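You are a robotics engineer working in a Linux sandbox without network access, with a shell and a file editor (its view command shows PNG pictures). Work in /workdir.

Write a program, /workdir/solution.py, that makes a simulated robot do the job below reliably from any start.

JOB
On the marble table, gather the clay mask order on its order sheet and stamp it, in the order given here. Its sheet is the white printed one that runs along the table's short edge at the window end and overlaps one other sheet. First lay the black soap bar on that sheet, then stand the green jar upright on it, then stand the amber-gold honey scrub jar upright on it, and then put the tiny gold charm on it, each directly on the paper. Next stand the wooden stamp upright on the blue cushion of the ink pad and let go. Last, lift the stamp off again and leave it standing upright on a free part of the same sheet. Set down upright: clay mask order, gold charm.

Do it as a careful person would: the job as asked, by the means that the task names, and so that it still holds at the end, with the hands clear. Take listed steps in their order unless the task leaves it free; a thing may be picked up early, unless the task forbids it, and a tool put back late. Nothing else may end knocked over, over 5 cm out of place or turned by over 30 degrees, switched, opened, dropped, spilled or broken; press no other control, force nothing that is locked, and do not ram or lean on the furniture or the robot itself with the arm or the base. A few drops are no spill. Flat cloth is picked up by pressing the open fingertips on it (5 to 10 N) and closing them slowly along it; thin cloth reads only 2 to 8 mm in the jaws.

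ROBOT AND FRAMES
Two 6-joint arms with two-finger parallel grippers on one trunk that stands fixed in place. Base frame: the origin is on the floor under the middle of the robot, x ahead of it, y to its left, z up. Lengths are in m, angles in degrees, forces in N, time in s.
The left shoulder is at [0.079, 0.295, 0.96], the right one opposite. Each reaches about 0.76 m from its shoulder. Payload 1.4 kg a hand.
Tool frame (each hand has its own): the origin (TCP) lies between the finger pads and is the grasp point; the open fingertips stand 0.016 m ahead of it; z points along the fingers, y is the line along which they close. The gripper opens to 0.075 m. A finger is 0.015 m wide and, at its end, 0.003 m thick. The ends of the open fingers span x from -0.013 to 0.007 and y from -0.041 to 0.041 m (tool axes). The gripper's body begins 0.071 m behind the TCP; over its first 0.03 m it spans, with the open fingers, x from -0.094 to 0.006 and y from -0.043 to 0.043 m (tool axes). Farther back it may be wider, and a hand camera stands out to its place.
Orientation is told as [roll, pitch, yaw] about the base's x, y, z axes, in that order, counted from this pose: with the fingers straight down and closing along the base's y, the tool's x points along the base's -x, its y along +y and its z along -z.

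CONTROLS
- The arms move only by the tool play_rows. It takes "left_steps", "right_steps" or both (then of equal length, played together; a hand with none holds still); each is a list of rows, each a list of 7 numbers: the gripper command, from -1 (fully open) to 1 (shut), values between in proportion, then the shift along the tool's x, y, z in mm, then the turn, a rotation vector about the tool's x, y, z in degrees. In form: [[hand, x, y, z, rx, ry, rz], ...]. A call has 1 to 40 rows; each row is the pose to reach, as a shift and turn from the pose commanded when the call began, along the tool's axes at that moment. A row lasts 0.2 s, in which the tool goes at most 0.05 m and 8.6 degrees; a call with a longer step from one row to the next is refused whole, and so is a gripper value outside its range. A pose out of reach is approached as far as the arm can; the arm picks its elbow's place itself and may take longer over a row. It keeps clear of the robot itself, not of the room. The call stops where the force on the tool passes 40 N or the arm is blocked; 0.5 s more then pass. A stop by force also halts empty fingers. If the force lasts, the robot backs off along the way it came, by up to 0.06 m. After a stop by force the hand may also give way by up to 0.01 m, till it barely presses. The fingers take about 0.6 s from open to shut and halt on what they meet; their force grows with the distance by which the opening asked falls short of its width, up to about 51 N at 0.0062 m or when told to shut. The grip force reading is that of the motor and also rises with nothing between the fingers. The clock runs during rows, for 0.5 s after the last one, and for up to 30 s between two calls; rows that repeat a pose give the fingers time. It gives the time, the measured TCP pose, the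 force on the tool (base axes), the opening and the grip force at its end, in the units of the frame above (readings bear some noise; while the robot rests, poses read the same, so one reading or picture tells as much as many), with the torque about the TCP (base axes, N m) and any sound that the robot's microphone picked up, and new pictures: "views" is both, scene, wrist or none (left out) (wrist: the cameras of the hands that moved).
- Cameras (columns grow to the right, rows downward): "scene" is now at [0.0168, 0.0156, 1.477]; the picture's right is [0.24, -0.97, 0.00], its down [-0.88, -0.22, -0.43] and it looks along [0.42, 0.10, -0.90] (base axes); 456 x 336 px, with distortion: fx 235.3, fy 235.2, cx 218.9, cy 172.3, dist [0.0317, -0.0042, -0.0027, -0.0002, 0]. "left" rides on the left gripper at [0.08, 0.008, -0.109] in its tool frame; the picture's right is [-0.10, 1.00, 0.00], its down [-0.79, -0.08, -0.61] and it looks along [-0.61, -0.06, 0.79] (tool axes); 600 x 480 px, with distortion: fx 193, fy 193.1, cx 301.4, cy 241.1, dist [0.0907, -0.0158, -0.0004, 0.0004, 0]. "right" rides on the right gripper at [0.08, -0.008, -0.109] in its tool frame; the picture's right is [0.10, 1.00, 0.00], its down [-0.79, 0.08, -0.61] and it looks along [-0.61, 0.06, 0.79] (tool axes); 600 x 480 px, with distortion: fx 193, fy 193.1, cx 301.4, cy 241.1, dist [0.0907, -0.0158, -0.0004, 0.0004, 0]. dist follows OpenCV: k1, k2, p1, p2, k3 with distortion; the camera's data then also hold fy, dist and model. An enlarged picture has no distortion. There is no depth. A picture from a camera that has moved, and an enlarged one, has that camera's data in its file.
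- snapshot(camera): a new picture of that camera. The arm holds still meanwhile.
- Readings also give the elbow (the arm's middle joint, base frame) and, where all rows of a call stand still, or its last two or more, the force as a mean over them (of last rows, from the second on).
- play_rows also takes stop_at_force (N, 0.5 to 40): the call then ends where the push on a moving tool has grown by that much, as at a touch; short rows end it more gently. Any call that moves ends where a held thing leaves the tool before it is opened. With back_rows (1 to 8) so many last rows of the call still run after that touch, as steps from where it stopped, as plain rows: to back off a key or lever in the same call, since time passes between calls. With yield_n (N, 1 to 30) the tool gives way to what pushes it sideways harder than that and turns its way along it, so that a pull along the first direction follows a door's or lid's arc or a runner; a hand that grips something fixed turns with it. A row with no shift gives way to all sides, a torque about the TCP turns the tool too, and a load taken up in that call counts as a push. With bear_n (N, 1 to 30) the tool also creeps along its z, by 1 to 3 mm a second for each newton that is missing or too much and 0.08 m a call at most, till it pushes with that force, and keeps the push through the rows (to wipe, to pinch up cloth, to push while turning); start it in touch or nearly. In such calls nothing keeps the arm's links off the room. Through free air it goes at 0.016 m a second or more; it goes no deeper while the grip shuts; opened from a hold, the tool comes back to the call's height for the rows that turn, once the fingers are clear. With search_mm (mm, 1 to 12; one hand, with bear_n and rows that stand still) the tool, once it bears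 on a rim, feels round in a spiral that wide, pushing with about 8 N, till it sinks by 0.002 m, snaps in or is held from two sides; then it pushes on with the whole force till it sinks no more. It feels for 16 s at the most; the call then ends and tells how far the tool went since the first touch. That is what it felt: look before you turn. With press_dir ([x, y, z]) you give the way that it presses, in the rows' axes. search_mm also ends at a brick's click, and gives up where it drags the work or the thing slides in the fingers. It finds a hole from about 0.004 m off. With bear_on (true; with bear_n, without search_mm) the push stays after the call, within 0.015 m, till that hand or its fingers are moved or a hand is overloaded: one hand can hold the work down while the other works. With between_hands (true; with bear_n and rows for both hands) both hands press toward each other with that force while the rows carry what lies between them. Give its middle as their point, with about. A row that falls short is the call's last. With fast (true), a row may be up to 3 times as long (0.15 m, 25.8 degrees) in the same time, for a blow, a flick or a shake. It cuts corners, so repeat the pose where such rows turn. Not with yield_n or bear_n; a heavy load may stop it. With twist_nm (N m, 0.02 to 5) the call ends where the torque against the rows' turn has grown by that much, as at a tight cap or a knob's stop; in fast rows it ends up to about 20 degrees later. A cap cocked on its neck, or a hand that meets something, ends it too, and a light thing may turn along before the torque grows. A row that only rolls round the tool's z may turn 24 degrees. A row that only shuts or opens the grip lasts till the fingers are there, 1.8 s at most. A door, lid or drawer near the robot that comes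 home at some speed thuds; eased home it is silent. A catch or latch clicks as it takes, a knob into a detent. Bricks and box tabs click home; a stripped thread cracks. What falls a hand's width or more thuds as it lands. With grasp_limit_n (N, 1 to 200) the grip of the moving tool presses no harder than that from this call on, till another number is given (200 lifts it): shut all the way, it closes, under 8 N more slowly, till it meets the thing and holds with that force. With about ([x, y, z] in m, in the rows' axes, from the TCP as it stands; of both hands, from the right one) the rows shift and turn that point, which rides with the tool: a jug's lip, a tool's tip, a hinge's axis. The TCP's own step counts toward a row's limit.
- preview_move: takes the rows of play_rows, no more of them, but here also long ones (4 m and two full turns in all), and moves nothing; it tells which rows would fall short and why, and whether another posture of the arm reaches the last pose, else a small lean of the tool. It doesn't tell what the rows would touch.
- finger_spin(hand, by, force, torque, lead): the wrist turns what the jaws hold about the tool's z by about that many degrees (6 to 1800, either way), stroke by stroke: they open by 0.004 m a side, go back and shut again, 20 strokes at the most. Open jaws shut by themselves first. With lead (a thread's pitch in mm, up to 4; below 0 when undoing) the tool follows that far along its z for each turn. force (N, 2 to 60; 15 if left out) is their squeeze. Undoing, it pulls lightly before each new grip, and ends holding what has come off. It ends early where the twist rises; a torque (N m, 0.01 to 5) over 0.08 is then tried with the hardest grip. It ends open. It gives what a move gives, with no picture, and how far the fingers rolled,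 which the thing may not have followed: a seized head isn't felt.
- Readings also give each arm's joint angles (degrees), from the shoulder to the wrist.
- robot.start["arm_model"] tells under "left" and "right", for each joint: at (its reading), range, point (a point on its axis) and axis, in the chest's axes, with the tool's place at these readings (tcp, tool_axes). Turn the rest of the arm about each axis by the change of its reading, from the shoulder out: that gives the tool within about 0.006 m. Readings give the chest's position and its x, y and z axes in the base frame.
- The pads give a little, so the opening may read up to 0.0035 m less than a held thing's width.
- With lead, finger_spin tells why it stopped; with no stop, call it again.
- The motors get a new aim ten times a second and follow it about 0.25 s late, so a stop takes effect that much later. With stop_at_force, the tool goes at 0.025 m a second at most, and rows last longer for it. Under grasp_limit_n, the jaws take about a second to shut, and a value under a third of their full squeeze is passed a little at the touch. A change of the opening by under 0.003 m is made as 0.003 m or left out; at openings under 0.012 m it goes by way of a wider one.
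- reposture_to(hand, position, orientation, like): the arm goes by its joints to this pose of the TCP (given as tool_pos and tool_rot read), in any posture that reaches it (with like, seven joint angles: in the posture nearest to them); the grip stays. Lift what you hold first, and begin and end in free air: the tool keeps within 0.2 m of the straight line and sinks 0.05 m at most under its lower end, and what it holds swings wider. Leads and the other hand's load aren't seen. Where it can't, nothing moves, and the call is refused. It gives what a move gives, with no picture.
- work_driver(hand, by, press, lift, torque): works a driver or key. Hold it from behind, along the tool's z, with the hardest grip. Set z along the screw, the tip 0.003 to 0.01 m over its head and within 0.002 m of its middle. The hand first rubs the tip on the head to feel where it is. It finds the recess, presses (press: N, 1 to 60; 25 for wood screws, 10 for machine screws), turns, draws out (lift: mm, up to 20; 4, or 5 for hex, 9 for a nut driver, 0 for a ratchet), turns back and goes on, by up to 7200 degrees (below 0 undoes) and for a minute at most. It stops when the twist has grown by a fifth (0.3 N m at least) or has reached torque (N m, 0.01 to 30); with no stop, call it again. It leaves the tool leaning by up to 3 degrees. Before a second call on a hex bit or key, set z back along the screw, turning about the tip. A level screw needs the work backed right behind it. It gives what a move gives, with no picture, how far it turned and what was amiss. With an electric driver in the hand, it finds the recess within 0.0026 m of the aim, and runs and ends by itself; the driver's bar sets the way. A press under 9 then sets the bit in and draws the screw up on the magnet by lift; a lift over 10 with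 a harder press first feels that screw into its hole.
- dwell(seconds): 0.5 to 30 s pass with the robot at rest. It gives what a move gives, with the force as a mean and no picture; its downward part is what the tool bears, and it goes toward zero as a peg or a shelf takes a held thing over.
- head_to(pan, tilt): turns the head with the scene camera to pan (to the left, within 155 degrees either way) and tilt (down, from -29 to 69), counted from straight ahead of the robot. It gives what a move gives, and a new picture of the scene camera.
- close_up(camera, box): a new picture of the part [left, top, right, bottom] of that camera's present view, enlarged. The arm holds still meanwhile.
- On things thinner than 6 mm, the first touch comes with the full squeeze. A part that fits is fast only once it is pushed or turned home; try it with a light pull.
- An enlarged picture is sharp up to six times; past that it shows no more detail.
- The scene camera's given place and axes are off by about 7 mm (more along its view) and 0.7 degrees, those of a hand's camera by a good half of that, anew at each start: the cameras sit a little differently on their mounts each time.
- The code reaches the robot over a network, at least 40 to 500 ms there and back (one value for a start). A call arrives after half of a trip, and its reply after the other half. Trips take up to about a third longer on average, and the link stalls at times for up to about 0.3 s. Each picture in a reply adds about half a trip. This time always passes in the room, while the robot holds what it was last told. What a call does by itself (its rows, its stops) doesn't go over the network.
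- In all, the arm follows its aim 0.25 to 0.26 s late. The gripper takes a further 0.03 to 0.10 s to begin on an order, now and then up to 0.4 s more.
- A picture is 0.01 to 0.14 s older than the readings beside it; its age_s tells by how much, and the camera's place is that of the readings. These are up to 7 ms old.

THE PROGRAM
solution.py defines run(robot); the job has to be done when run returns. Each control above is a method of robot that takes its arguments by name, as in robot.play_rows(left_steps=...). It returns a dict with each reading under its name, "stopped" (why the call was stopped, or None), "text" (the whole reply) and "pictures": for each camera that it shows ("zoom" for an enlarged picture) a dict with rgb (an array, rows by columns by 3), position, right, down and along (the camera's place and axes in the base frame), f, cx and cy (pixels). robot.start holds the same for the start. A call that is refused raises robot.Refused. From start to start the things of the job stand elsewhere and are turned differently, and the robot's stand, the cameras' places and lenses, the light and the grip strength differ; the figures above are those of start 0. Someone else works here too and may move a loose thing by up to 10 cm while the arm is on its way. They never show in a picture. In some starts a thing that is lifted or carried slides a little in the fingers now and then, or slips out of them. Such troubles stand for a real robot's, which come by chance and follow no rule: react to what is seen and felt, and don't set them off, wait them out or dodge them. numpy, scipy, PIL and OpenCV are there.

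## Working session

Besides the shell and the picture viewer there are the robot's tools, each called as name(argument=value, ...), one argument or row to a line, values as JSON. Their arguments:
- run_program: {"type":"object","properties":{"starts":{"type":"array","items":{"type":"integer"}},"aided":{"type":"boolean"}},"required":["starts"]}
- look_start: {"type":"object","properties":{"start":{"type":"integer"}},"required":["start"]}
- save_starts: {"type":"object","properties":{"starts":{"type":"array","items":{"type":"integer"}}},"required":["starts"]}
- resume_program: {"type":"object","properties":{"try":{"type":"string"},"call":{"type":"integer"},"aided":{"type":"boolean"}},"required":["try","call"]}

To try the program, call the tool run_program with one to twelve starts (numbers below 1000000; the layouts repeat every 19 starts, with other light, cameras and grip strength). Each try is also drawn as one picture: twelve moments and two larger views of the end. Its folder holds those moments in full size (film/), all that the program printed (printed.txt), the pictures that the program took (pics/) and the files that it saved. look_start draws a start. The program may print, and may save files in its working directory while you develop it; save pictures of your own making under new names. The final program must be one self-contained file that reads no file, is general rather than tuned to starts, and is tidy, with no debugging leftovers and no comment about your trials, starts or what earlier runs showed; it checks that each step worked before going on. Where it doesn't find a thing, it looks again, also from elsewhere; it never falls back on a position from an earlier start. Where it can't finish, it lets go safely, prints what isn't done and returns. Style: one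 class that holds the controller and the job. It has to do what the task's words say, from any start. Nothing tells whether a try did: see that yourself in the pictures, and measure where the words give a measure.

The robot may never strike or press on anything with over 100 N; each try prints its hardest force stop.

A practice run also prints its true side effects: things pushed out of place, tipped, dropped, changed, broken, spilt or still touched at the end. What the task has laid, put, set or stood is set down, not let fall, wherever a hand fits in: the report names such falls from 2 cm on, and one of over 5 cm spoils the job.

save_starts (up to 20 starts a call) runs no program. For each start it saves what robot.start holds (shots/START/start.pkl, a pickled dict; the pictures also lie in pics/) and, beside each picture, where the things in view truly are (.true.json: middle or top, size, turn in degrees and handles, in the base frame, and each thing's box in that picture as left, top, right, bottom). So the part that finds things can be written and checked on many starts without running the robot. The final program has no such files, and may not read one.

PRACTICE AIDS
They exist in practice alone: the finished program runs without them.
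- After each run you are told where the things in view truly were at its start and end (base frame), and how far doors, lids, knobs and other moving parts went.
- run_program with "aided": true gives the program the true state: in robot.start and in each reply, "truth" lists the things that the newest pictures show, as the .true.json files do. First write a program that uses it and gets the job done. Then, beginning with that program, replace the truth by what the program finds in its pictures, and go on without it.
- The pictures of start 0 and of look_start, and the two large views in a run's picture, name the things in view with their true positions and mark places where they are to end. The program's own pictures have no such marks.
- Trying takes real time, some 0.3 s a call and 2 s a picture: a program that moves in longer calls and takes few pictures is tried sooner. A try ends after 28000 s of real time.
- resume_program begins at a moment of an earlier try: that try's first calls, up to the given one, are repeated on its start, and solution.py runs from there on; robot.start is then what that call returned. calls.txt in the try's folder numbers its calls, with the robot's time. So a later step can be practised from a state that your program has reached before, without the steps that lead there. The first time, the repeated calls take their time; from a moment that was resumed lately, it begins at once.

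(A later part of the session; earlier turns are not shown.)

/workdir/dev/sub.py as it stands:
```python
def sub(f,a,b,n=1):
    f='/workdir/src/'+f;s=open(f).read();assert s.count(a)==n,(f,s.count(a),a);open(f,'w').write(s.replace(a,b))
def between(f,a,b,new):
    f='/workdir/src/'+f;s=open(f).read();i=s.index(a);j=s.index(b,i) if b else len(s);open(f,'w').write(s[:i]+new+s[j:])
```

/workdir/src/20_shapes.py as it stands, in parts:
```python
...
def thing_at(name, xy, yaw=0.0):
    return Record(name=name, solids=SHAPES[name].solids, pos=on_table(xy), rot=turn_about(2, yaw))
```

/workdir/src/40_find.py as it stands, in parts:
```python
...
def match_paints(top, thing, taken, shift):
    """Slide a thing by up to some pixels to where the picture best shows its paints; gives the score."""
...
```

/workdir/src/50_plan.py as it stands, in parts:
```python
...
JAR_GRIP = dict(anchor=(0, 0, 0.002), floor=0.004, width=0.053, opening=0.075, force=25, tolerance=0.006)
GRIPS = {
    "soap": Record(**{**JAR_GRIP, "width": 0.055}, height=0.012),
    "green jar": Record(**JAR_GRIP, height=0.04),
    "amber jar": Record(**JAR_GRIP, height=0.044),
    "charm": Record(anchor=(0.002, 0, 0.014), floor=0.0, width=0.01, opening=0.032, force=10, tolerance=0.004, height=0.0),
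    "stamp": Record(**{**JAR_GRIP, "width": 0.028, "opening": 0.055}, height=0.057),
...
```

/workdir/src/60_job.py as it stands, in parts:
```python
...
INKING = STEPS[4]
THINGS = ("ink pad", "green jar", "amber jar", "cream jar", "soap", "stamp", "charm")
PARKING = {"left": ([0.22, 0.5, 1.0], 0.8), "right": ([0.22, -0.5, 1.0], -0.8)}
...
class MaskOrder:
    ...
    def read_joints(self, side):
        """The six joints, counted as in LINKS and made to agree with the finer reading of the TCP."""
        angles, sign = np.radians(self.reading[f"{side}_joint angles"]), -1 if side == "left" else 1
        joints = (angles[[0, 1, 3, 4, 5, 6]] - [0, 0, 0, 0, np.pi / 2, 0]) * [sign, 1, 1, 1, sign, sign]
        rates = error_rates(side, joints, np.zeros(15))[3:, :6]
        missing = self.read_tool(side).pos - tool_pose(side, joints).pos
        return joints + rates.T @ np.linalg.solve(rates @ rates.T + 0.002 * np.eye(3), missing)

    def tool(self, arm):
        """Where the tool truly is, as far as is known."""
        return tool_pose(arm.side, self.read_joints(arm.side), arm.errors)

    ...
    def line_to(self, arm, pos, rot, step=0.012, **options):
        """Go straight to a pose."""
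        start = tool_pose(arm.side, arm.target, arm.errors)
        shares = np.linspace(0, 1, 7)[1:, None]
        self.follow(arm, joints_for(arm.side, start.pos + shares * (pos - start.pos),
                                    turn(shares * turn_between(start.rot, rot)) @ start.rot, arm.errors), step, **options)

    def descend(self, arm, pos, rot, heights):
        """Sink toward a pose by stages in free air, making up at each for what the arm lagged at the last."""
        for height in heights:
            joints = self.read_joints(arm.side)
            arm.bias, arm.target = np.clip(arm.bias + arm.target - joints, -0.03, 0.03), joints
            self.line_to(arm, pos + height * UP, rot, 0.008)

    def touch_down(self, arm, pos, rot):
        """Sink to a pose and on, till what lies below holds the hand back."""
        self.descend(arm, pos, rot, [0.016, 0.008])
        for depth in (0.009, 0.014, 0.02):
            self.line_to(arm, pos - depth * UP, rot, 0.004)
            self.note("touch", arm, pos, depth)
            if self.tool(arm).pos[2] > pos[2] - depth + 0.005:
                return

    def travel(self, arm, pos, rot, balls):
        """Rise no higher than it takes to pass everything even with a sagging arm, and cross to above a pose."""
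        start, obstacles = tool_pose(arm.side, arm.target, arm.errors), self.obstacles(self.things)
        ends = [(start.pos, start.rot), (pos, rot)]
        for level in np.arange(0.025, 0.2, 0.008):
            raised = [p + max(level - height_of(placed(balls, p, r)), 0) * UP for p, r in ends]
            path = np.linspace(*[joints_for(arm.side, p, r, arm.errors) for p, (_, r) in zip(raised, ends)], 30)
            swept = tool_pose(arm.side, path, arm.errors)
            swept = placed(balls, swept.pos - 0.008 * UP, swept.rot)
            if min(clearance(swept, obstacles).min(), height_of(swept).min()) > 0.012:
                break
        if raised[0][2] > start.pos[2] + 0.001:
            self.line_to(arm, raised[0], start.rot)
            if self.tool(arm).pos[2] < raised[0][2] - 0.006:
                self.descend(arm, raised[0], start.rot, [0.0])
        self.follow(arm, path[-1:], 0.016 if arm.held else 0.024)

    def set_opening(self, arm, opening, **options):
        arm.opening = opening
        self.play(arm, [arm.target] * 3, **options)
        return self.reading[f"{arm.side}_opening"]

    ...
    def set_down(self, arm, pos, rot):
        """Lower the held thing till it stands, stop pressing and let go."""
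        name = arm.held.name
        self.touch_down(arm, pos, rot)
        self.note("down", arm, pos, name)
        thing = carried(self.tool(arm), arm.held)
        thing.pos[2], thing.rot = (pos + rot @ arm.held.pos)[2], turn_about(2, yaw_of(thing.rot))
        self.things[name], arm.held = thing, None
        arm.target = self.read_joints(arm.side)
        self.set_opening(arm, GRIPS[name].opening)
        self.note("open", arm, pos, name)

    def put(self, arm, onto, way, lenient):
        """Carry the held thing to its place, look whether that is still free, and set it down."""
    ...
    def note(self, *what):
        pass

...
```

```bash
cd /workdir && cat src/40_find.py
```

```text
# ---------------------------------------------------------------- finding things in a top view

SLIDING = np.array([0, 0, 0.1, 0.01, 0.01, 0])


def find_table(top):
    """The table, with its origin in the middle of the near short edge."""
    surface = cv2.GaussianBlur((top.colours[..., 0] > -0.45).astype(np.float32), (0, 0), 0.006 / top.cell)
    usable = cv2.erode(1 - top.blind, np.ones((3, 3)), iterations=int(0.02 / top.cell), borderValue=0) > 0
    rise = -np.dstack(np.gradient(surface))
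    rows, columns = np.nonzero(usable & (np.linalg.norm(rise, axis=-1) > 30 * top.cell))
    points, inward = pixel_on_table(top, np.column_stack([columns, rows]))[:, :2], unit(rise[rows, columns])
    bins, width = np.arange(-1.5, 1.5, 0.005), TABLE_SIZE[1]
    options = []
    for yaw in np.radians(np.arange(-80, 80, 0.5)):
        ahead, left = turn_about(2, yaw)[:2, :2].T

        def votes(facing, places):
            return np.convolve(np.histogram(places[inward @ facing > 0.97], bins)[0], [1, 2, 3, 2, 1], "same")

        near = votes(ahead, points @ ahead)
        right_side, left_side = votes(left, points @ left + width / 2), votes(-left, points @ left - width / 2)
        sides = np.max([np.roll(right_side, wider) + np.roll(left_side, -wider) - abs(wider)
                        for wider in range(-5, 6)], axis=0)
        origin = ahead * (bins[near.argmax()] + 0.015) + left * (bins[sides.argmax()] + 0.0025)
        options.append((near.max() + 0.5 * sides.max(), yaw, origin))
    _, yaw, origin = max(options, key=lambda option: option[0])
    return thing_at("table", origin, yaw)


def table_margin(table, points):
    """How far points lie inside the table's edges."""
    local = to_local(table, points)
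    return np.minimum(local[..., 0], TABLE_SIZE[1] / 2 - np.abs(local[..., 1]))


def find_sheet(name, top, table, paper, marble, yaws, depths):
    """The sheet that best covers paper and is fringed by marble, some way in from the table's near edge."""
    cell, options = 0.003, []
    xs, ys = np.arange(depths[0] - 0.2, depths[1] + 0.2, cell), np.arange(-0.7, 0.7, cell)
    places = to_world(table, grid(xs, ys, [0.0])).reshape(len(xs), len(ys), 3)
    paper, marble = (sample(mask.astype(np.float32), project(top, places)) for mask in (paper, marble))
    allowed = ((xs > depths[0]) & (xs < depths[1]))[:, None]
    for yaw in np.radians(yaws):
        inside = np.zeros((135, 135), np.float32)
        paint_hull(inside, (SHAPES[name].solids[0].corners @ turn_about(2, yaw).T)[:, 1::-1] / cell + 67, 1.0)
        fringe = cv2.dilate(inside, np.ones((5, 5))) - inside
        scores = allowed * (cv2.filter2D(paper - 4 * marble, -1, inside / inside.sum())
                            + cv2.filter2D(marble, -1, fringe / fringe.sum()))
        best = np.unravel_index(scores.argmax(), scores.shape)
        options.append((scores[best], places[best], yaw))
    score, place, yaw = max(options, key=lambda option: option[0])
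    return thing_at(name, place, yaw_of(table.rot) + yaw) if score > 0.5 else None


def silhouette(view, things, grow=0):
    mask = np.zeros(view.blind.shape, np.uint8)
    for thing in things:
        for part in thing.solids:
            paint_hull(mask, project(view, to_world(thing, part.corners)), 1)
    return cv2.dilate(mask, np.ones((2 * grow + 1,) * 2, np.uint8))


def find_sheets(top, table):
    """The order sheet, which runs along the near edge, and the sheet that overlaps it."""
    paper, marble = likeness(top, "paper"), likeness(top, "marble")
    paper, marble = paper > np.maximum(marble, 0.5), marble > np.maximum(paper, 0.5)
    order = find_sheet("order sheet", top, table, paper, marble, np.arange(-24, 25, 1.0), (0.1, 0.3))
    if order is None:
        return None
    rest = paper & (silhouette(top, [order]) == 0)
    other = find_sheet("other sheet", top, table, rest, marble, np.arange(60, 121, 1.0), (0.2, 0.5))
    return None if other is None else [order, other]


def find_mat(top, table):
    """The placemat, a landmark for the hand cameras: the largest patch of its colour on the table."""
    size = int(0.012 / top.cell)
    mask = cv2.morphologyEx((likeness(top, "mat") > 0.4).astype(np.uint8), cv2.MORPH_OPEN, np.ones((size, size)))
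    contours = cv2.findContours(mask, cv2.RETR_EXTERNAL, cv2.CHAIN_APPROX_NONE)[0]
    for contour in sorted(contours, key=cv2.contourArea, reverse=True):
        rim = pixel_on_table(top, cv2.approxPolyDP(cv2.convexHull(contour), 1.0, True)[:, 0], 0.002)
        if cv2.contourArea(contour) * top.cell ** 2 > 0.03 and table_margin(table, rim).min() > 0.03:
            middle = on_table(rim.mean(0))
            part = solid(np.vstack([rim - 0.0005 * UP, rim + 0.0005 * UP]) - middle, "mat")
            mat = Record(name="placemat", solids=[part], pos=middle, rot=np.eye(3))
            line = outline(top, [mat], 2.0)
            offsets, seen = edge_offsets(top, line, 4)
            pixels, normals = (line.pixels + offsets[:, None] * line.normals)[seen], line.normals[seen]
            part.at = to_local(mat, pixel_on_table(top, pixels, 0.002))
            outward = unit(pixel_on_table(top, pixels + normals) - pixel_on_table(top, pixels))
            part.along, part.faces = np.cross(outward, UP), (UP + 0.001 * outward, 0.001 * outward - UP)
            return mat
    return None


def match_paints(top, thing, taken, shift):
    """Slide a thing by up to some pixels to where the picture best shows its paints; gives the score."""
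    parts = sorted(thing.solids, key=lambda part: -np.linalg.norm(to_world(thing, part.centre) - top.pos))
    hulls = [project(top, to_world(thing, part.corners)) for part in parts]
    low = np.floor(np.vstack(hulls).min(0)).astype(int) - 6
    size = np.ceil(np.vstack(hulls).max(0)).astype(int) + 7 - low
    paints = ["plain"] + sorted({part.paint for part in parts if part.paint in PAINTS})
    labels = np.full(size[::-1], 255, np.uint8)
    for part, hull in zip(parts, hulls):
        paint_hull(labels, hull - low, paints.index(part.paint) if part.paint in PAINTS else 254)
    near, far = (cv2.dilate((labels != 255).astype(np.uint8), np.ones((n, n))) for n in (5, 11))
    labels[far > near] = 0
    window = np.dstack(np.meshgrid(*[np.arange(a - shift, a + n + shift) for a, n in zip(low, size)]))
    scores, count = 1.0, 0
    for k, paint in enumerate(paints):
        stencil = (labels == k).astype(np.float32)
        if stencil.sum() > 8:
            seen = sample(likeness(top, paint).astype(np.float32), window, cv2.INTER_NEAREST)
            if paint == "plain":
                seen = np.maximum(seen, 0.7 * sample(taken, window, cv2.INTER_NEAREST), dtype=np.float32)
            scores = scores * np.maximum(cv2.matchTemplate(seen, stencil, cv2.TM_CCORR) / stencil.sum(), 0)
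            count += 1
    row, column = np.unravel_index(scores.argmax(), scores.shape)
    pixel = project(top, thing.pos)
    thing.pos = thing.pos + pixel_on_table(top, pixel + [column - shift, row - shift]) - pixel_on_table(top, pixel)
    return scores[row, column] ** (1 / count)


def find_thing(name, top, table, others, expected=None):
    """A thing standing on the table, where it is expected or else away from the other things, or None."""
    shape, small = SHAPES[name], name == "charm"
    taken = silhouette(top, others, 1)
    hints = cv2.GaussianBlur((likeness(top, shape.key) * (1 - taken)).astype(np.float32), (0, 0),
                             (0.002 if small else 0.005) / top.cell)
    if small:
        hints *= cv2.blur(likeness(top, "plain").astype(np.float32), (int(0.035 / top.cell),) * 2) > 0.5
    rows, columns = np.nonzero((hints > 0.25) & (hints == cv2.dilate(hints, np.ones((int(0.04 / top.cell),) * 2))))
    seeds = pixel_on_table(top, np.column_stack([columns, rows]), shape.key_height)
    usable = (table_margin(table, seeds) > 0.003) & (np.linalg.norm(seeds[:, :2], axis=1) < 1.0)
    options = []
    for seed in seeds[usable][np.argsort(-hints[rows, columns][usable])[:12]]:
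        for yaw in np.arange(0, max(shape.period, 0.1), np.radians(10)):
            thing = thing_at(name, seed, yaw)
            thing.score = match_paints(top, thing, taken, int((0.006 if small else 0.04) / top.cell))
            free = not sample(taken, project(top, thing.pos + shape.key_height * UP)[None, None], cv2.INTER_NEAREST)
            if free and table_margin(table, thing.pos) > 0:
                options.append(thing)
    if expected is not None:
        thing = Record(**vars(expected))
        thing.score = 1.3 * match_paints(top, thing, taken, int(0.005 / top.cell))
        options.append(thing)
    best = max(options, key=lambda thing: thing.score, default=None)
    return best if best is not None and best.score > 0.45 else None


def find_clutter(top, table, known):
    """Boxes around whatever else is on the table and doesn't look like marble or paper."""
    cells = np.dstack(np.meshgrid(*[np.arange(n) for n in top.blind.shape[::-1]]))
    places = pixel_on_table(top, cells)
    odd = (top.colours[..., 1] < -0.3) | (top.colours[..., 1] > 0.6) | (top.colours[..., 0] < -0.8)
    odd &= (table_margin(table, places) > 0.012) & (np.linalg.norm(places[..., :2], axis=-1) < 1.05)
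    odd &= (top.blind == 0) & (silhouette(top, known, int(0.01 / top.cell)) == 0)
    odd = cv2.morphologyEx(odd.astype(np.uint8), cv2.MORPH_OPEN, np.ones((int(0.012 / top.cell),) * 2))
    clutter = []
    for contour in cv2.findContours(odd, cv2.RETR_EXTERNAL, cv2.CHAIN_APPROX_NONE)[0]:
        rim = pixel_on_table(top, contour[:, 0])
        middle = on_table(rim.mean(0))
        clutter.append(Record(name="clutter", pos=middle, rot=np.eye(3),
                              solids=[solid(np.vstack([rim, rim + 0.05 * UP]) - middle, step=1.0)]))
    return clutter
```

```bash
cd /workdir && cat src/45_hand.py src/50_plan.py
```

```text
# ---------------------------------------------------------------- the arms and hands

SHOULDERS = {"left": np.array([0.06, 0.3, 0.96]), "right": np.array([0.06, -0.3, 0.96])}
# For heading, shoulder, elbow and the three wrist joints: the axis, and the link that follows.
LINKS = ((2, (0.02, 0.0, 0.0)), (1, (0.0, 0.0, 0.264)), (1, (-0.06, 0.0, 0.245)),
         (1, (0.0, 0.0, 0.074)), (0, (0.0, 0.0, 0.0)), (2, (0.044, 0.0, 0.1663)))
STRAIGHT_ELBOW = np.arctan2(0.06, 0.245)
JOINT_RANGES = np.radians([[-140, -85, 34, -86, -86, -116], [140, 115, 170, 86, 86, 116]])
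# How far friction leaves each joint behind its command: at half a metre of reach, and per metre more.
FRICTION = np.radians([[0.09, 0.75, 0.5, 0.33, 0.35, 0.28], [0.0, 1.8, 1.0, 0.0, 0.0, 0.0]])
# What the readings miss: six joint offsets, a shift of the whole arm, a turn and a shift of the hand.
ERROR_SPREAD = np.array([0.015, 0.025, 0.025, 0.07, 0.03, 0.04] + [0.008] * 3 + [0.008] * 3 + [0.003] * 3)
ERROR_DRIFT = np.array([0.002, 0.003, 0.003, 0.005, 0.004, 0.004] + [0.001] * 3 + [0.002] * 3 + [0.0005] * 3)
FULL_OPENING = 0.075
FINGERTIP = np.array([0.0065, 0.0017, 0.0141])  # the tip of its silhouette in the tool frame, with y counted from the pad
# Sections of a finger: z, x of its back edge, thickness.
FINGER = ((0.016, -0.007, 0.003), (0.006, -0.014, 0.005), (-0.005, -0.023, 0.008), (-0.017, -0.033, 0.014),
          (-0.03, -0.046, 0.021), (-0.046, -0.094, 0.027), (-0.062, -0.094, 0.03))


def leaning(heading, tilt, cant=0.0):
    """The tool's orientation with the fingers tilted forward along a heading, and canted sideways."""
    return turn_about(2, heading) @ turn_about(0, cant) @ turn_about(1, -tilt) @ FINGERS_DOWN


def tool_pose(side, joints, errors=np.zeros(15)):
    pos, rot = SHOULDERS[side] + errors[6:9], np.eye(3)
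    for k, (axis, link) in enumerate(LINKS):
        rot = rot @ turn_about(axis, joints[..., k] + errors[k])
        pos = pos + rot @ link
    return Record(pos=pos + rot @ errors[12:], rot=rot @ turn(errors[9:12]))


def joints_for(side, pos, rot, errors=np.zeros(15)):
    """Joint readings that bring the tool to poses, or toward them with the elbow just past its range."""
    rot = rot @ turn(-errors[9:12])
    wrist = pos - rot @ (errors[12:] + LINKS[5][1]) - SHOULDERS[side] - errors[6:9]
    heading = np.arctan2(wrist[..., 1], wrist[..., 0])
    local = turn_about(2, -heading) @ rot
    pitch = np.arctan2(local[..., 0, 2], local[..., 2, 2]) % (2 * np.pi)
    out = np.hypot(wrist[..., 0], wrist[..., 1]) - LINKS[0][1][0] - LINKS[3][1][2] * np.sin(pitch)
    up = wrist[..., 2] - LINKS[3][1][2] * np.cos(pitch)
    upper, lower = np.linalg.norm([LINKS[1][1], LINKS[2][1]], axis=1)
    bend = np.arccos(np.clip((out ** 2 + up ** 2 - upper ** 2 - lower ** 2) / (2 * upper * lower), -1, 1))
    bend = np.maximum(bend, JOINT_RANGES[0, 2] - 0.02 - STRAIGHT_ELBOW + errors[2])
    shoulder = np.arctan2(out, up) - np.arctan2(lower * np.sin(bend), upper + lower * np.cos(bend))
    elbow = bend + STRAIGHT_ELBOW
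    return np.stack([heading, shoulder, elbow, pitch - shoulder - elbow, -np.arcsin(np.clip(local[..., 1, 2], -1, 1)),
                     np.arctan2(local[..., 1, 0], local[..., 1, 1])], -1) - errors[:6]


def joint_margin(joints):
    return np.minimum(joints - JOINT_RANGES[0], JOINT_RANGES[1] - joints).min(-1)


def twist_between(start, end):
    return np.concatenate([turn_between(start.rot, end.rot), end.pos - start.pos])


def error_rates(side, joints, errors):
    """How the tool turns and shifts with each of the errors; the first six are also the joints' rates."""
    pose = tool_pose(side, joints, errors)
    return np.transpose([twist_between(pose, tool_pose(side, joints, errors + 1e-5 * step)) / 1e-5
                         for step in np.eye(len(errors))])


def finger_points(opening, side):
    return np.array([(x, side * (opening / 2 + y), z) for z, back, thickness in FINGER for y in (0.0, thickness)
                     for x in np.linspace(back, 0.0065, 2 + int(-back / 0.025))])


def hand_balls(opening):
    """The hand as balls in the tool frame: x, y, z and radius."""
    palm = grid(np.linspace(-0.094, 0.006, 5), np.linspace(-0.043, 0.043, 5), [-0.071])
    points = np.vstack([finger_points(opening, -1), finger_points(opening, 1), palm])
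    camera = [(0.085, y, -0.117, 0.018) for y in (-0.008, 0.008)] + [(x, 0.0, -0.109, 0.008) for x in (0.02, 0.04, 0.06)]
    motors = [(-0.044, 0.0, -0.105, 0.035), (-0.044, 0.0, -0.165, 0.06), (0.03, 0.0, -0.17, 0.03)]
    return np.vstack([np.column_stack([points, np.zeros(len(points))]), camera, motors])


def mask_hand(view, tool, opening):
    """Mark the pixels of a hand camera's view that show the hand itself."""
    for side in (-1, 1):
        finger = finger_points(opening, side)
        for part in (finger[finger[:, 2] > -0.02], finger[finger[:, 2] < -0.01]):
            paint_hull(view.blind, project(view, to_world(tool, part)), 1)
    paint_hull(view.blind, project(view, to_world(tool, grid((-0.094, 0.008), (-0.05, 0.05), (-0.06, -0.112)))), 1)
    view.blind = cv2.dilate(view.blind, np.ones((7, 7)))


def fingertip_shift(lightness, camera):
    """Where the TCP is seen in the tool frame, from the open fingertips against a light ground, or None."""
    zoom, seen = 4, []
    tips = np.array([FINGERTIP * [1, side, 1] + [0, side * FULL_OPENING / 2, 0] for side in (-1, 1)])
    for expected in project(camera, tips):
        window = np.dstack(np.meshgrid(*[np.arange(-30, 30, 1 / zoom)] * 2)) + expected
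        patch = sample(lightness, window, cv2.INTER_CUBIC)
        dark, light = np.percentile(patch, [2, 60])
        _, labels, stats, _ = cv2.connectedComponentsWithStats((patch < (dark + light) / 2).astype(np.uint8))
        finger = np.bincount(labels[-1], minlength=2)[1:].argmax() + 1
        if light < 1.6 * dark or finger >= len(stats) or stats[finger, cv2.CC_STAT_TOP] == 0:
            return None
        row = stats[finger, cv2.CC_STAT_TOP]
        columns = np.flatnonzero(labels[min(row + zoom, len(labels) - 1)] == finger)
        if not 0 < len(columns) < 7 * zoom:
            return None
        seen.append([window[row, columns, 0].mean(), window[row, 0, 1] - 0.3])
    shift = np.zeros(3)
    for _ in range(4):
        misfit = (seen - project(camera, tips + shift)).ravel()
        rates = [(project(camera, tips + shift + 1e-5 * axis) - project(camera, tips + shift)).ravel() / 1e-5
                 for axis in np.eye(3)]
        shift += np.linalg.lstsq(np.transpose(rates), misfit, rcond=None)[0]
    return shift if np.abs(misfit).max() < 2.0 and np.linalg.norm(shift) < 0.04 else None


# ---------------------------------------------------------------- choosing grips and places

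# anchor: the point of the tool that comes to that height on the thing's axis; floor: least height of the
# fingertips, which at 0 rest on the table; width: of the thing between the pads; opening: of the fingers on
# their way down and up; tolerance: how far off the hand may be when it shuts.
JAR_GRIP = dict(anchor=(0, 0, 0.002), floor=0.004, width=0.053, opening=0.075, force=25, tolerance=0.006)
GRIPS = {
    "soap": Record(**{**JAR_GRIP, "width": 0.055}, height=0.012),
    "green jar": Record(**JAR_GRIP, height=0.04),
    "amber jar": Record(**JAR_GRIP, height=0.044),
    "charm": Record(anchor=(0.002, 0, 0.014), floor=0.0, width=0.01, opening=0.032, force=10, tolerance=0.004, height=0.0),
    "stamp": Record(**{**JAR_GRIP, "width": 0.028, "opening": 0.055}, height=0.057),
}
TRUNK = Record(name="trunk", pos=np.zeros(3), rot=np.eye(3), solids=[block(0.3, 0.8, 0.8, 0.95, step=1.0)])
TRAVEL_HEIGHT = 0.11  # of the empty hand's lowest point above the table
FAR = 0.04  # clearances beyond this aren't told apart


def balls_of(thing):
    """Points all over a thing, as balls in its frame."""
    points = np.vstack([part.at for part in thing.solids])
    points = points[np.argsort(-np.linalg.norm(points - points.mean(0), axis=1))]
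    points = points[np.unique(points // 0.014, axis=0, return_index=True)[1]]
    return np.column_stack([points, np.zeros(len(points))])


def placed(balls, pos, rot):
    """Balls at one or many poses."""
    centres = balls[:, :3] @ np.swapaxes(rot, -1, -2) + pos[..., None, :]
    return np.concatenate([centres, np.broadcast_to(balls[:, 3:], centres.shape[:-1] + (1,))], -1).astype(np.float32)


def outside(thing, part, points, upright_faces_only=False):
    """How far points lie outside a part of a thing, at the least."""
    local = to_local(thing, points)
    if part.is_round:
        low, high = part.corners.min(0), part.corners.max(0)
        gaps = np.stack([np.hypot(local[..., 0], local[..., 1]) - high[0],
                         np.maximum(low[2] - local[..., 2], local[..., 2] - high[2])])
        return np.linalg.norm(np.maximum(gaps, 0), axis=0) + np.minimum(gaps.max(0), 0)
    planes = part.planes[np.abs(part.planes[:, 2]) < 0.01] if upright_faces_only else part.planes
    return (local @ planes[:, :3].T + planes[:, 3]).max(-1)


def clearance(balls, things):
    """The least gap between each set of balls and the things."""
    gaps = np.full(balls.shape[:-1], FAR)
    for thing in things:
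        corners = to_world(thing, np.vstack([part.corners for part in thing.solids]))
        low, high = corners.min(0), corners.max(0)
        near = np.ones(gaps.shape, bool)
        for axis in range(3):
            near &= np.abs(balls[..., axis] - (low + high)[axis] / 2) < (high - low)[axis] / 2 + FAR + balls[..., 3]
        close = balls[near]
        for part in thing.solids:
            gaps[near] = np.minimum(gaps[near], outside(thing, part, close[:, :3]) - close[:, 3])
    return gaps.min(-1)


def height_of(balls):
    """Height of the lowest of each set of balls above the table."""
    return (balls[..., 2] - balls[..., 3]).min(-1) - TABLE_Z


def room_on(surface, covers, points):
    """How far each set of points stays inside a surface and away from the flat things that cover it."""
    room = -outside(surface, surface.solids[0], points, True)
    for cover in covers:
        room = np.minimum(room, outside(cover, cover.solids[0], points, True))
    return room.min(-1)


def shortfall(value, least, ample):
    """A cost that is nothing from an ample value on, ten near the least, and prohibitive below that."""
    return np.where(value < least, np.inf, 10 * np.clip((ample - value) / (ample - least), 0, 1) ** 2)


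def posture_cost(arm, pos, rot):
    """Joints near their ends, an outstretched elbow and a hand turned far aside all cost."""
    joints = joints_for(arm.side, pos, rot, arm.errors)
    raised = joints_for(arm.side, pos + TRAVEL_HEIGHT * UP, rot, arm.errors)
    raised[..., 2] = joints[..., 2]
    margin = np.minimum(joint_margin(joints), joint_margin(raised))
    return (0.4 * shortfall(margin, 0.0, 0.15) + 0.2 * shortfall(joints[..., 2], 0.0, 1.2)
            + 0.6 * (joints[..., 5] + arm.errors[5]) ** 2)


def hand_cost(hand, pos, rot, obstacles):
    """The cost of the hand's nearness to things, and of its camera's nearness to the table."""
    balls = placed(hand, pos, rot)
    return (shortfall(clearance(balls, obstacles), 0.004, 0.022)
            + shortfall(height_of(balls[:, hand[:, 3] > 0]), 0.003, 0.018))


def subset(options, keep):
    return Record(**{key: values[keep] for key, values in vars(options).items()})


def cheapest(ways, count):
    """The cheapest few possible ways at each spot."""
    order = np.lexsort([ways.cost, ways.spot])
    rank = np.arange(len(order)) - np.searchsorted(ways.spot[order], ways.spot[order])
    return subset(ways, order[(rank < count) & np.isfinite(ways.cost[order])])


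def grips_on(thing, arm, obstacles, random, count=2500):
    """Tool poses that take a thing, with their costs."""
    grip, radial = GRIPS[thing.name], thing.pos - SHOULDERS[arm.side]
    tilt = np.radians(random.uniform(-15, 53, count))
    heading = np.arctan2(radial[1], radial[0]) + np.clip(random.normal(0, 0.8, count), -2, 2)
    skew, cant, along = np.zeros((3, count))
    if thing.name == "soap":
        skew, cant, along = np.clip(random.normal(0, 0.5, (3, count)), -1, 1) * [[0.28], [0.14], [0.018]]
        heading += wrap(yaw_of(thing.rot) - heading, np.pi) + skew
    rot = leaning(heading, tilt, cant)
    pos = thing.pos + grip.height * UP + along[:, None] * thing.rot[:, 0] - rot @ grip.anchor
    hand = hand_balls(grip.opening)
    pos[:, 2] += np.maximum(grip.floor - height_of(placed(hand[hand[:, 3] == 0], pos, rot)), 0)
    cost = (posture_cost(arm, pos, rot) + (tilt - 0.2) ** 2
            + (skew / 0.14) ** 2 + (cant / 0.08) ** 2 + (along / 0.014) ** 2)
    grips = subset(Record(pos=pos, rot=rot, yaw=yaw_of(thing.rot) + skew, cost=cost), np.isfinite(cost))
    grips.cost += hand_cost(hand, grips.pos, grips.rot, obstacles)
    return subset(grips, np.isfinite(grips.cost))


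def transfers(thing, arm, grips, surface, covers, obstacles, random, count=15000):
    """Ways to set a thing, taken by one of some grips, down on a surface; the cheapest few at each spot."""
    corners = surface.solids[0].corners
    spots = grid(*[np.arange(-(n // 0.012), n // 0.012 + 1) * 0.012 for n in corners.max(0)[:2]], [corners[:, 2].max()])
    spots = to_world(surface, spots)
    spots = spots[room_on(surface, covers, spots[:, None]) > 0.018]
    odds = np.exp(-(grips.cost - grips.cost.min()) / 2)
    grip, spot = random.choice(len(odds), count, p=odds / odds.sum()), random.integers(len(spots), size=count)
    spin = random.uniform(-1, 1, count) * random.choice([0.5, 2.0], count)
    swing = turn_about(2, spin)
    ways = Record(spot=spot, place=spots[spot], yaw=grips.yaw[grip] + spin, side=np.full(count, arm.side, object),
                  grip_pos=grips.pos[grip], grip_rot=grips.rot[grip], rot=swing @ grips.rot[grip],
                  pos=spots[spot] + np.einsum("nij,nj->ni", swing, grips.pos[grip] - thing.pos))
    ways.cost = (grips.cost[grip] + posture_cost(arm, ways.pos, ways.rot) + 0.3 * spin ** 2
                 + 3 * np.linalg.norm(ways.place - thing.pos, axis=1))
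    ways = subset(ways, np.isfinite(ways.cost))
    ways.balls = placed(balls_of(thing), ways.place, turn_about(2, ways.yaw))
    ways.cost += shortfall(room_on(surface, covers, ways.balls[..., :3]), 0.003, 0.022)
    ways = cheapest(ways, 20)
    hand = hand_balls(GRIPS[thing.name].opening)
    others = [other for other in obstacles if other is not surface]
    ways.cost += hand_cost(hand, ways.pos, ways.rot, obstacles) + shortfall(clearance(ways.balls, others), 0.004, 0.022)
    ways = cheapest(ways, 4)
    ways.balls = np.concatenate([ways.balls, placed(hand, ways.pos, ways.rot),
                                 placed(hand, ways.grip_pos, ways.grip_rot)], axis=1)
    return ways


def set_down_as(name, way):
    thing = thing_at(name, way.place, way.yaw)
    thing.pos = way.place.copy()
    return thing


def best_first_way(names, choices, width=16):
    """Of the ways for each of some steps, the first one of the sequence that crowds its things least."""
    plans = [Record(cost=0.0, things={}, first=None)]
    for name, ways in zip(names, choices):
        gaps, grown = {}, []
        for plan in plans:
            others = [thing for thing in plan.things.values() if thing.name != name]
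            for thing in others:
                if id(thing) not in gaps:
                    gaps[id(thing)] = clearance(ways.balls, [thing])
            gap = np.min([gaps[id(thing)] for thing in others] + [np.full(len(ways.cost), FAR)], axis=0)
            cost = plan.cost + ways.cost + np.minimum(shortfall(gap, 0.004, 0.022), 40)
            for _ in range(6):
                way = subset(ways, cost.argmin())
                grown.append(Record(cost=cost.min(), first=plan.first or way,
                                    things={**plan.things, name: set_down_as(name, way)}))
                cost[np.linalg.norm(ways.place - way.place, axis=1) < 0.02] += 1000
        plans = sorted(grown, key=lambda plan: plan.cost)[:width]
    return plans[0].first
```

```bash
cd /workdir && cat dev/build.py dev/rec.py dev/dbg.py dev/sub.py dev/lib.py dev/brief.sh dev/slip.py dev/track.py dev/t13.py dev/t7.py dev/t10.py
```

```text
"python3 dev/build.py [extra files]  -> solution.py"
import glob,sys
s=''.join(open(f).read() for f in sorted(glob.glob('/workdir/src/[0-9]*.py')))
for f in sys.argv[1:]: s+='\n\n'+open('/workdir/dev/'+f).read()
open('/workdir/solution.py','w').write(s);compile(s,'solution.py','exec');print(len(s.splitlines()),'lines')
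import pickle,time,traceback
np.set_printoptions(precision=2,suppress=True,linewidth=220)
class Recorder:
    def __init__(s,robot): s.robot=robot;s.start=robot.start;s.Refused=robot.Refused;s.i=0;s.log=[('start',{},robot.start)]
    def __getattr__(s,name):
        def f(**kw):
            r=getattr(s.robot,name)(**kw);s.log.append((name,kw,r));s.i+=1;return r
        return f
    def save(s):
        out=[]
        for n,kw,r in s.log:
            r=dict(r);r['pictures']={k:{**p,'rgb':cv2.imencode('.png',np.asarray(p['rgb'],np.uint8))[1]} for k,p in r.get('pictures',{}).items()};out.append((n,kw,r))
        pickle.dump(out,open('log.pkl','wb'))
import sys
SHOTS=False
class Debug(MaskOrder):
    lines=[]
    def say(s,*a): s.lines.append(f"[{getattr(s.robot,'i',len(s.robot.log)-1)}] "+' '.join(str(x) for x in a))
    def note(s,tag,arm,x,name):
        R=s.reading;d=arm and arm.side
        if tag=='plan':
            z=x.grip_rot[:,2];s.say('PLAN',name,d,'cost',round(float(x.cost),1),'tilt',round(np.degrees(np.arccos(-z[2]))),'to',x.place[:2]*1000)
        elif tag=='map':
            s.say('MAP',' '.join(f"{k[:5]}({1000*t.pos[0]:.0f},{1000*t.pos[1]:.0f} {t.score:.2f} {x.support[k]:.1f})" for k,t in s.things.items()),f"sheet {x.support['order sheet']:.1f}")
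        elif tag=='search':
            s.say(' search',d,name and (name.name,name.pos*1000,round(float(name.score),2)))
        elif tag=='look':
            s.say(' look',round(x.share,2),np.degrees(x.twist[:3]).round(1),(x.twist[3:]*1000).round(1),' '.join(f"{k[:5]} {v:.1f}/{x.points[k]}" for k,v in x.support.items() if x.points[k]),((x.things[name].pos-s.things[name].pos)[:2]*1000).round(1) if name in s.things else '')
        elif tag=='text': s.say(' ',x)
        else:
            s.say(' ',tag,name,((s.tool(arm).pos-x)*1000).round(1),'F',R[d+'_force'],'w',R[d+'_opening'],R[d+'_grip_force'])
            if SHOTS and tag in('at','grip','down','open'): s.robot.close_up(camera=d,box=[200,160,400,320])
def run(robot):
    robot=Recorder(robot);J=Debug(robot)
    try: J.run()
    except Exception: traceback.print_exc(file=sys.stdout)
    robot.save();open('notes.txt','w').write('\n'.join(J.lines)+'\n')
def sub(f,a,b,n=1):
    f='/workdir/src/'+f;s=open(f).read();assert s.count(a)==n,(f,s.count(a),a);open(f,'w').write(s.replace(a,b))
def between(f,a,b,new):
    f='/workdir/src/'+f;s=open(f).read();i=s.index(a);j=s.index(b,i) if b else len(s);open(f,'w').write(s[:i]+new+s[j:])
import glob,pickle,sys,time
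for _f in sorted(glob.glob('/workdir/src/[0-9]*.py')): exec(compile(open(_f).read(),_f,'exec'))
sys.path.insert(0,'/workdir/dev')
from mont import mont
np.set_printoptions(precision=4,suppress=True,linewidth=200)
def draw(view,things,scale=1,fit=True):
    im=np.clip(view.rgb[...,::-1],0,255).astype(np.uint8).copy()
    im[view.blind>0]=im[view.blind>0]//2+np.array([40,0,0],np.uint8)
    im=cv2.resize(im,None,fx=scale,fy=scale,interpolation=cv2.INTER_CUBIC)
    line=outline(view,things)
    if len(line.points):
        off,seen=edge_offsets(view,line,3)
        for p,o,s in zip(line.pixels,off,seen):
            q=((p+0.5)*scale-0.5)*8
            cv2.circle(im,(int(q[0]),int(q[1])),6,(0,255,0) if s and abs(o)<1.2 else (0,0,255),-1,cv2.LINE_AA,3)
    return im
TRUE={'soap bar':'soap','clay mask jar':'green jar','scrub jar':'amber jar','cream jar':'cream jar','small gold charm':'charm','rubber stamp':'stamp','ink pad':'ink pad','clay mask order sheet':'order sheet'}
def truth_of(replies):
    T={}
    for r in replies:
        for t in r.get('truth',[]):
            n=TRUE.get(t['name'])
            if n=='ink pad':
                if 'top' in t: T[n]=(np.array(t['top']),t['yaw'])
            elif n: T[n]=(np.array(t['centre']),t.get('yaw',0))
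    return T
def load_log(run):
    log=pickle.load(open(f'/workdir/runs/{run}/log.pkl','rb'))
    for n,kw,r in log:
        for p in r.get('pictures',{}).values(): p['rgb']=cv2.imdecode(p['rgb'],1)
    return log
class Replay:
    class Refused(Exception): pass
    def __init__(s,run): s.log=load_log(run);s.start=s.log[0][2];s.i=0
    def __getattr__(s,name):
        def f(**kw):
            s.i+=1
            if s.i>=len(s.log): raise EOFError
            n,k,r=s.log[s.i];assert n==name,(s.i,n,name);return r
        return f
    def truth(s,upto=None): return truth_of([r for _,_,r in s.log[:upto]])
for r in "$@"; do echo "== $r"; cat runs/$r/printed.txt | head -20; grep -v -e look -e touch -e MAP runs/$r/notes.txt | sed 's/ F \[[^]]*\]//' | cut -c1-110 | awk '/PLAN/{printf "\n%s |",$0;next}{ $1=""; printf "%s;",$0}' | sed 's/  */ /g; s/ green jar \[/[/g; s/ amber jar \[/[/g; s/ soap \[/[/g; s/ charm \[/[/g; s/ stamp \[/[/g'; echo; done
"in-hand motion of held things, from aided logs: thing centre in the read tool frame, and tilt"
exec(open('/workdir/dev/lib.py').read())
for run in sys.argv[1:]:
    log=pickle.load(open(f'/workdir/runs/{run}/log.pkl','rb'));J=MaskOrder.__new__(MaskOrder);J.reading=log[0][2];cur=None;out=[]
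    for i,(n,kw,r) in enumerate(log):
        J.reading={**J.reading,**r}
        if r.get('stopped'): out.append(f"STOP[{i}] {r['stopped']}")
        if n!='play_rows': continue
        s='left' if 'left_steps' in kw else 'right';shut=kw[s+'_steps'][-1][0]>0.99;tool=J.read_tool(s)
        T=[t for t in r['truth'] if t['name'] in TRUE and 'tilt' in t]
        if shut and cur is None and T:
            t=min(T,key=lambda t:np.linalg.norm(t['centre']-tool.pos));cur=t['name'];p0=to_local(tool,np.array(t['centre']));tr=[];i0=i
        if cur and shut:
            t=[t for t in T if t['name']==cur]
            if t: tr.append(np.r_[(to_local(tool,np.array(t[0]['centre']))-p0)@tool.rot.T*1000,t[0]['tilt']])
        if cur and not shut:
            tr=np.array(tr);out.append(f"{TRUE[cur][:5]}[{i0}] dz{tr[:,2].min():.0f} t{tr[:,3].max():.0f}");cur=None
    print(run,' | '.join(out))
exec(open('/workdir/dev/lib.py').read())
log=load_log(sys.argv[1]);last={}
for i,(n,kw,r) in enumerate(log):
    for t in r.get('truth',[]):
        k=t['name']+('_top' if 'top' in t else '')
        if k not in TRUE and k!='ink pad_top': continue
        if len(sys.argv)>2 and not any(a in k for a in sys.argv[2:]): continue
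        v=np.r_[np.array(t.get('centre',t.get('top')))*1000,t.get('yaw',0),t.get('tilt',0)]
        if k not in last or np.abs(v-last[k]).max()>1.5: print(i,r['clock'],n,k,v.round().tolist());last[k]=v
"replay a run; print joint-level target / aim / reading for each play in a range of calls"
exec(open('/workdir/dev/lib.py').read())
run,a,b=sys.argv[1],int(sys.argv[2]),int(sys.argv[3])
log=load_log(run);np.set_printoptions(precision=2)
J=MaskOrder.__new__(MaskOrder);J.reading=log[0][2]
cmd={s:J.read_tool(s) for s in SHOULDERS}
for i,(n,kw,r) in enumerate(log[:b]):
    J.reading={**J.reading,**r}
    if n!='play_rows': 
        if i>=a: print(i,n)
        continue
    s='left' if 'left_steps' in kw else 'right';row=np.array(kw[s+'_steps'][-1]);c=cmd[s]
    cmd[s]=c=Record(pos=c.pos+c.rot@row[1:4]/1000,rot=c.rot@turn(np.radians(row[4:])))
    if r['stopped']: cmd[s]=J.read_tool(s)
    if i>=a:
        q=J.read_joints(s);aim=joints_for(s,c.pos,c.rot)
        print(i,s[0],len(kw[s+'_steps']),r['clock'],'tcp',np.array(r[s+'_tool_pos'])*1000,'cmd-read',(c.pos-r[s+'_tool_pos'])*1000,'q',np.degrees(q),'aim-q',np.degrees(aim-q),r[s+'_force'],r['stopped'] or '')
        for t in r.get('truth',[]):
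            if any(k in t['name'] for k in sys.argv[4:]): print('      ',t['name'],t.get('own_corners',t.get('centre')),t.get('yaw'),t.get('tilt'))
exec(open('/workdir/dev/lib.py').read())
np.set_printoptions(precision=1)
for run in sys.argv[1:]:
    R=Replay(run);J=MaskOrder(R);t0=time.time()
    for a in J.arms: J.park(a)
    top=J.find_workplace();t1=time.time();fit=J.map_things(top);t2=time.time()
    T=R.truth();A=list(J.things.values())+J.sheets[:1]
    print(run,round(t1-t0,1),round(t2-t1,1),[(t.name[:5],((t.pos-T[t.name][0])[:2]*1000).round().tolist()) for t in A if t.name in T])
    im=draw(top,J.flat_things()+list(J.things.values()))
    for c in J.clutter: cv2.polylines(im,[cv2.convexHull(project(top,on_table(to_world(c,c.solids[0].corners))).astype(np.int32))],True,(255,255,0))
    cv2.imwrite(f'v/w{run}.png',im)
    pickle.dump({k:v for k,v in vars(J).items() if k not in('robot','reading')},open(f'dev/map_{run}.pkl','wb'))
exec(open('/workdir/dev/lib.py').read())
from lay import load
np.set_printoptions(precision=3)
def world(s):
    "map of layout s from the truth, with the flat things of a surveyed map"
    T=load(s);M=pickle.load(open('dev/map_008_start19.pkl','rb'))
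    c=np.array(T['clay mask order sheet']['own_corners']);d=c[0]-c[1]
    sh=thing_at('order sheet',c.mean(0),np.arctan2(d[1],d[0]));mo=motion_between(M['sheets'][0],sh)
    J=MaskOrder.__new__(MaskOrder);J.__dict__.update(M)
    J.table=carried(mo,M['table']);J.mat=carried(mo,M['mat']);J.sheets=[carried(mo,x) for x in M['sheets']];J.clutter=[carried(mo,x) for x in M['clutter']]
    J.things={k:carried(mo,x) for k,x in M['things'].items()}
    J.things['charm']=thing_at('charm',to_world(sh,np.array([-0.14,-0.16,0])))
    for k,n in TRUE.items():
        if k=='ink pad':
            t=T['ink pad_top'];d=np.array(T[k]['centre'])-t['top'];J.things[n]=thing_at(n,t['top'],np.arctan2(d[1],d[0])-np.pi/2)
        elif k in T and 'sheet' not in k: J.things[n]=thing_at(n,T[k]['centre'],np.radians(T[k]['yaw']))
    return J
def describe(way):
    z=way.grip_rot[:,2];return f"{way.side[0]} c{way.cost:.0f} t{np.degrees(np.arccos(-z[2])):.0f}"
def sketch(J,ways):
    im=np.full((420,480,3),255,np.uint8);P=lambda p:np.stack([230-p[...,1]*560,480-p[...,0]*560],-1).astype(np.int32)
    for t in J.flat_things()+J.clutter+list(J.things.values()):
        for part in t.solids[:2]: cv2.polylines(im,[cv2.convexHull(P(to_world(t,part.corners)))],True,{'green jar':(0,160,0),'amber jar':(0,140,255),'charm':(0,0,255),'stamp':(0,60,130),'soap':(0,0,0),'order sheet':(255,0,0)}.get(t.name,(170,170,170)),1,cv2.LINE_AA)
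    for w in ways:
        for p,r in((w.pos,w.rot),(w.grip_pos,w.grip_rot)): cv2.line(im,P(p).tolist(),P(p+r@[.085,0,-.117]).tolist(),(255,0,255) if w.side=='left' else (200,200,0),1,cv2.LINE_AA)
    return im
if __name__=='__main__':
  ims=[];S=[int(a) for a in sys.argv[2:]]
  for s in S:
    J=world(s);out=[];ways=[];t0=time.time()
    for i,(n,o) in enumerate(STEPS):
        w=J.plan(STEPS[i:])
        if w is None: out.append(n+' NONE');continue
        J.things[n]=set_down_as(n,w);out.append(describe(w));ways.append(w)
    print(s,round(time.time()-t0),' | '.join(out),flush=True);ims.append(sketch(J,ways))
  mont(ims,4,sys.argv[1],1,S)
```

View /workdir/start0/pics/000_scene.png

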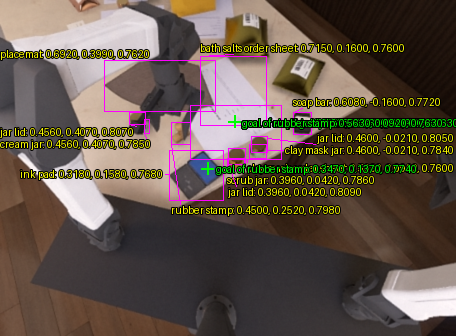

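```bash
cd /workdir && rm -rf src_bak2 && cp -r src src_bak2 && cat > /tmp/e1.py <<'EOF'
import sys; sys.path.insert(0,'/workdir/dev')
from sub import *
sub('50_plan.py','''"soap": Record(**{**JAR_GRIP, "width": 0.055}, height=0.012),''','''"soap": Record(**{**JAR_GRIP, "width": 0.055, "floor": 0.007}, height=0.012),''')
between('60_job.py','    def touch_down(','    def travel(','''    def touch_down(self, arm, pos, rot):
        """Sink to a pose and on, till what lies below holds the hand back; press so that it doesn't skid forward."""
        self.descend(arm, pos, rot, [0.016, 0.008])
        downward = -UP - 0.9 * rot[:, 2] * [1, 1, 0]
        self.line_to(arm, pos, rot, 0.004)
        for depth in (0.006, 0.011, 0.017):
            self.line_to(arm, pos + depth * downward, rot, 0.004)
            self.note("touch", arm, pos, depth)
            if self.tool(arm).pos[2] > pos[2] - depth + 0.004:
                return

''')
between('60_job.py','        arm.target = self.read_joints(arm.side)\n        self.set_opening(arm, GRIPS[name].opening)','        self.note("open"','''        arm.target = self.read_joints(arm.side)
        width = self.set_opening(arm, 0.0)
        for opening in (width + 0.003, width + 0.008, GRIPS[name].opening):
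            self.set_opening(arm, min(opening, FULL_OPENING))
''')
sub('40_find.py','''    best = max(options, key=lambda thing: thing.score, default=None)
    return best if best is not None and best.score > 0.45 else None
''','''    for thing in sorted(options, key=lambda thing: -thing.score):
        rivals = [thing_at(other, thing.pos) for other in JARS if name in JARS and other != name]
        if thing.score > max([0.45] + [match_paints(top, rival, taken, int(0.005 / top.cell)) for rival in rivals]):
            return thing
    return None
''')
sub('40_find.py','''SLIDING = np.array([0, 0, 0.1, 0.01, 0.01, 0])
''','''SLIDING = np.array([0, 0, 0.1, 0.01, 0.01, 0])
JARS = ("green jar", "amber jar", "cream jar")
''')
sub('60_job.py','''THINGS = ("ink pad", "green jar", "amber jar", "cream jar", "soap", "stamp", "charm")''','''THINGS = ("ink pad", *JARS, "soap", "stamp", "charm")''')
EOF
python3 /tmp/e1.py; grep -n "touch" runs/014_start2[0235]/notes.txt | head -40
```

```text
runs/014_start20/notes.txt:12:[47]   touch 0.009 [ 1.3  2.2 -2. ] F [-1.4, -1.3, 1.8] w 0.0548 21.6
runs/014_start20/notes.txt:23:[70]   touch 0.009 [ 4.8 -3.   1.4] F [-1.0, 1.2, 1.2] w 0.052 22.0
runs/014_start20/notes.txt:34:[93]   touch 0.009 [ 3.3 -1.5 -1.3] F [-0.3, 0.7, 2.1] w 0.0524 20.8
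runs/014_start20/notes.txt:41:[108]   touch 0.009 [-0.1 -0.7 -1.8] F [-1.4, -0.4, 6.2] w 0.0318 0.1
runs/014_start20/notes.txt:46:[116]   touch 0.009 [2.3 1.4 0.3] F [-1.9, -0.9, 4.3] w 0.0096 11.9
runs/014_start20/notes.txt:57:[138]   touch 0.009 [ 0.8 -0.1 -0.1] F [-6.0, 3.3, 8.0] w 0.0274 22.0
runs/014_start20/notes.txt:68:[160]   touch 0.009 [ 6.  -1.2 -1.5] F [0.8, -0.3, 3.0] w 0.0274 22.0
runs/014_start22/notes.txt:9:[38]   touch 0.009 [ 2.3  2.3 -1.3] F [-3.9, -2.9, 2.7] w 0.055 22.2
runs/014_start22/notes.txt:20:[60]   touch 0.009 [ 5.3 -0.3  0.4] F [-7.3, 3.3, 3.7] w 0.0525 21.1
runs/014_start22/notes.txt:31:[82]   touch 0.009 [ 4.1 -1.1 -1.8] F [-0.6, -0.6, 1.2] w 0.0522 21.1
runs/014_start22/notes.txt:38:[97]   touch 0.009 [ 1.6 -0.6 -1.4] F [-4.3, -0.9, 5.1] w 0.032 0.4
runs/014_start22/notes.txt:43:[105]   touch 0.009 [0.9 2.1 0. ] F [-1.6, -2.0, 3.5] w 0.0058 14.1
runs/014_start22/notes.txt:54:[127]   touch 0.009 [ 0.5 -0.9 -0.1] F [-1.6, 0.8, 8.7] w 0.0272 21.3
runs/014_start22/notes.txt:65:[149]   touch 0.009 [ 9.1 -1.  -0.6] F [2.6, -1.0, 3.1] w 0.0275 21.9
runs/014_start23/notes.txt:12:[44]   touch 0.009 [ 2.8  2.9 -1.2] F [0.0, -1.0, 2.6] w 0.055 21.6
runs/014_start23/notes.txt:23:[66]   touch 0.009 [ 3.1 -1.7 -1.2] F [-2.6, 1.8, 1.0] w 0.052 21.5
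runs/014_start23/notes.txt:34:[89]   touch 0.009 [ 3.7 -0.9 -0.5] F [-3.2, 0.1, 1.8] w 0.052 21.0
runs/014_start23/notes.txt:41:[104]   touch 0.009 [-0.5 -0.4 -0.9] F [-8.5, -1.8, 7.0] w 0.0318 0.0
runs/014_start23/notes.txt:46:[112]   touch 0.009 [ 2.9  0.2 -0.6] F [-3.4, -2.2, 4.8] w 0.0057 14.0
runs/014_start23/notes.txt:57:[134]   touch 0.009 [ 1.2  2.4 -1.6] F [-0.1, -0.6, 3.2] w 0.0272 21.8
runs/014_start23/notes.txt:68:[156]   touch 0.009 [ 2.8  0.3 -1.6] F [-3.5, 1.8, 3.2] w 0.0272 21.9
runs/014_start25/notes.txt:9:[35]   touch 0.009 [2.3 3.6 0. ] F [2.0, -0.3, 1.8] w 0.0551 20.6
runs/014_start25/notes.txt:20:[58]   touch 0.009 [ 4.  -1.1 -0.4] F [-1.2, 0.2, 4.3] w 0.0518 21.9
runs/014_start25/notes.txt:31:[80]   touch 0.009 [ 4.1 -2.5  1.1] F [-2.0, 1.2, 3.2] w 0.0518 23.0
runs/014_start25/notes.txt:38:[95]   touch 0.009 [ 2.8 -1.5 -1.7] F [-2.0, 0.0, 5.5] w 0.032 0.2
runs/014_start25/notes.txt:43:[103]   touch 0.009 [ 2.1  2.2 -0.6] F [-6.7, -5.6, 5.0] w 0.0066 14.7
runs/014_start25/notes.txt:54:[125]   touch 0.009 [ 5.  -6.2  0.8] F [-1.4, 1.0, 8.8] w 0.0274 23.1
runs/014_start25/notes.txt:65:[147]   touch 0.009 [-0.7 -0.5 -2.4] F [2.9, -2.6, 5.4] w 0.0271 21.6
```

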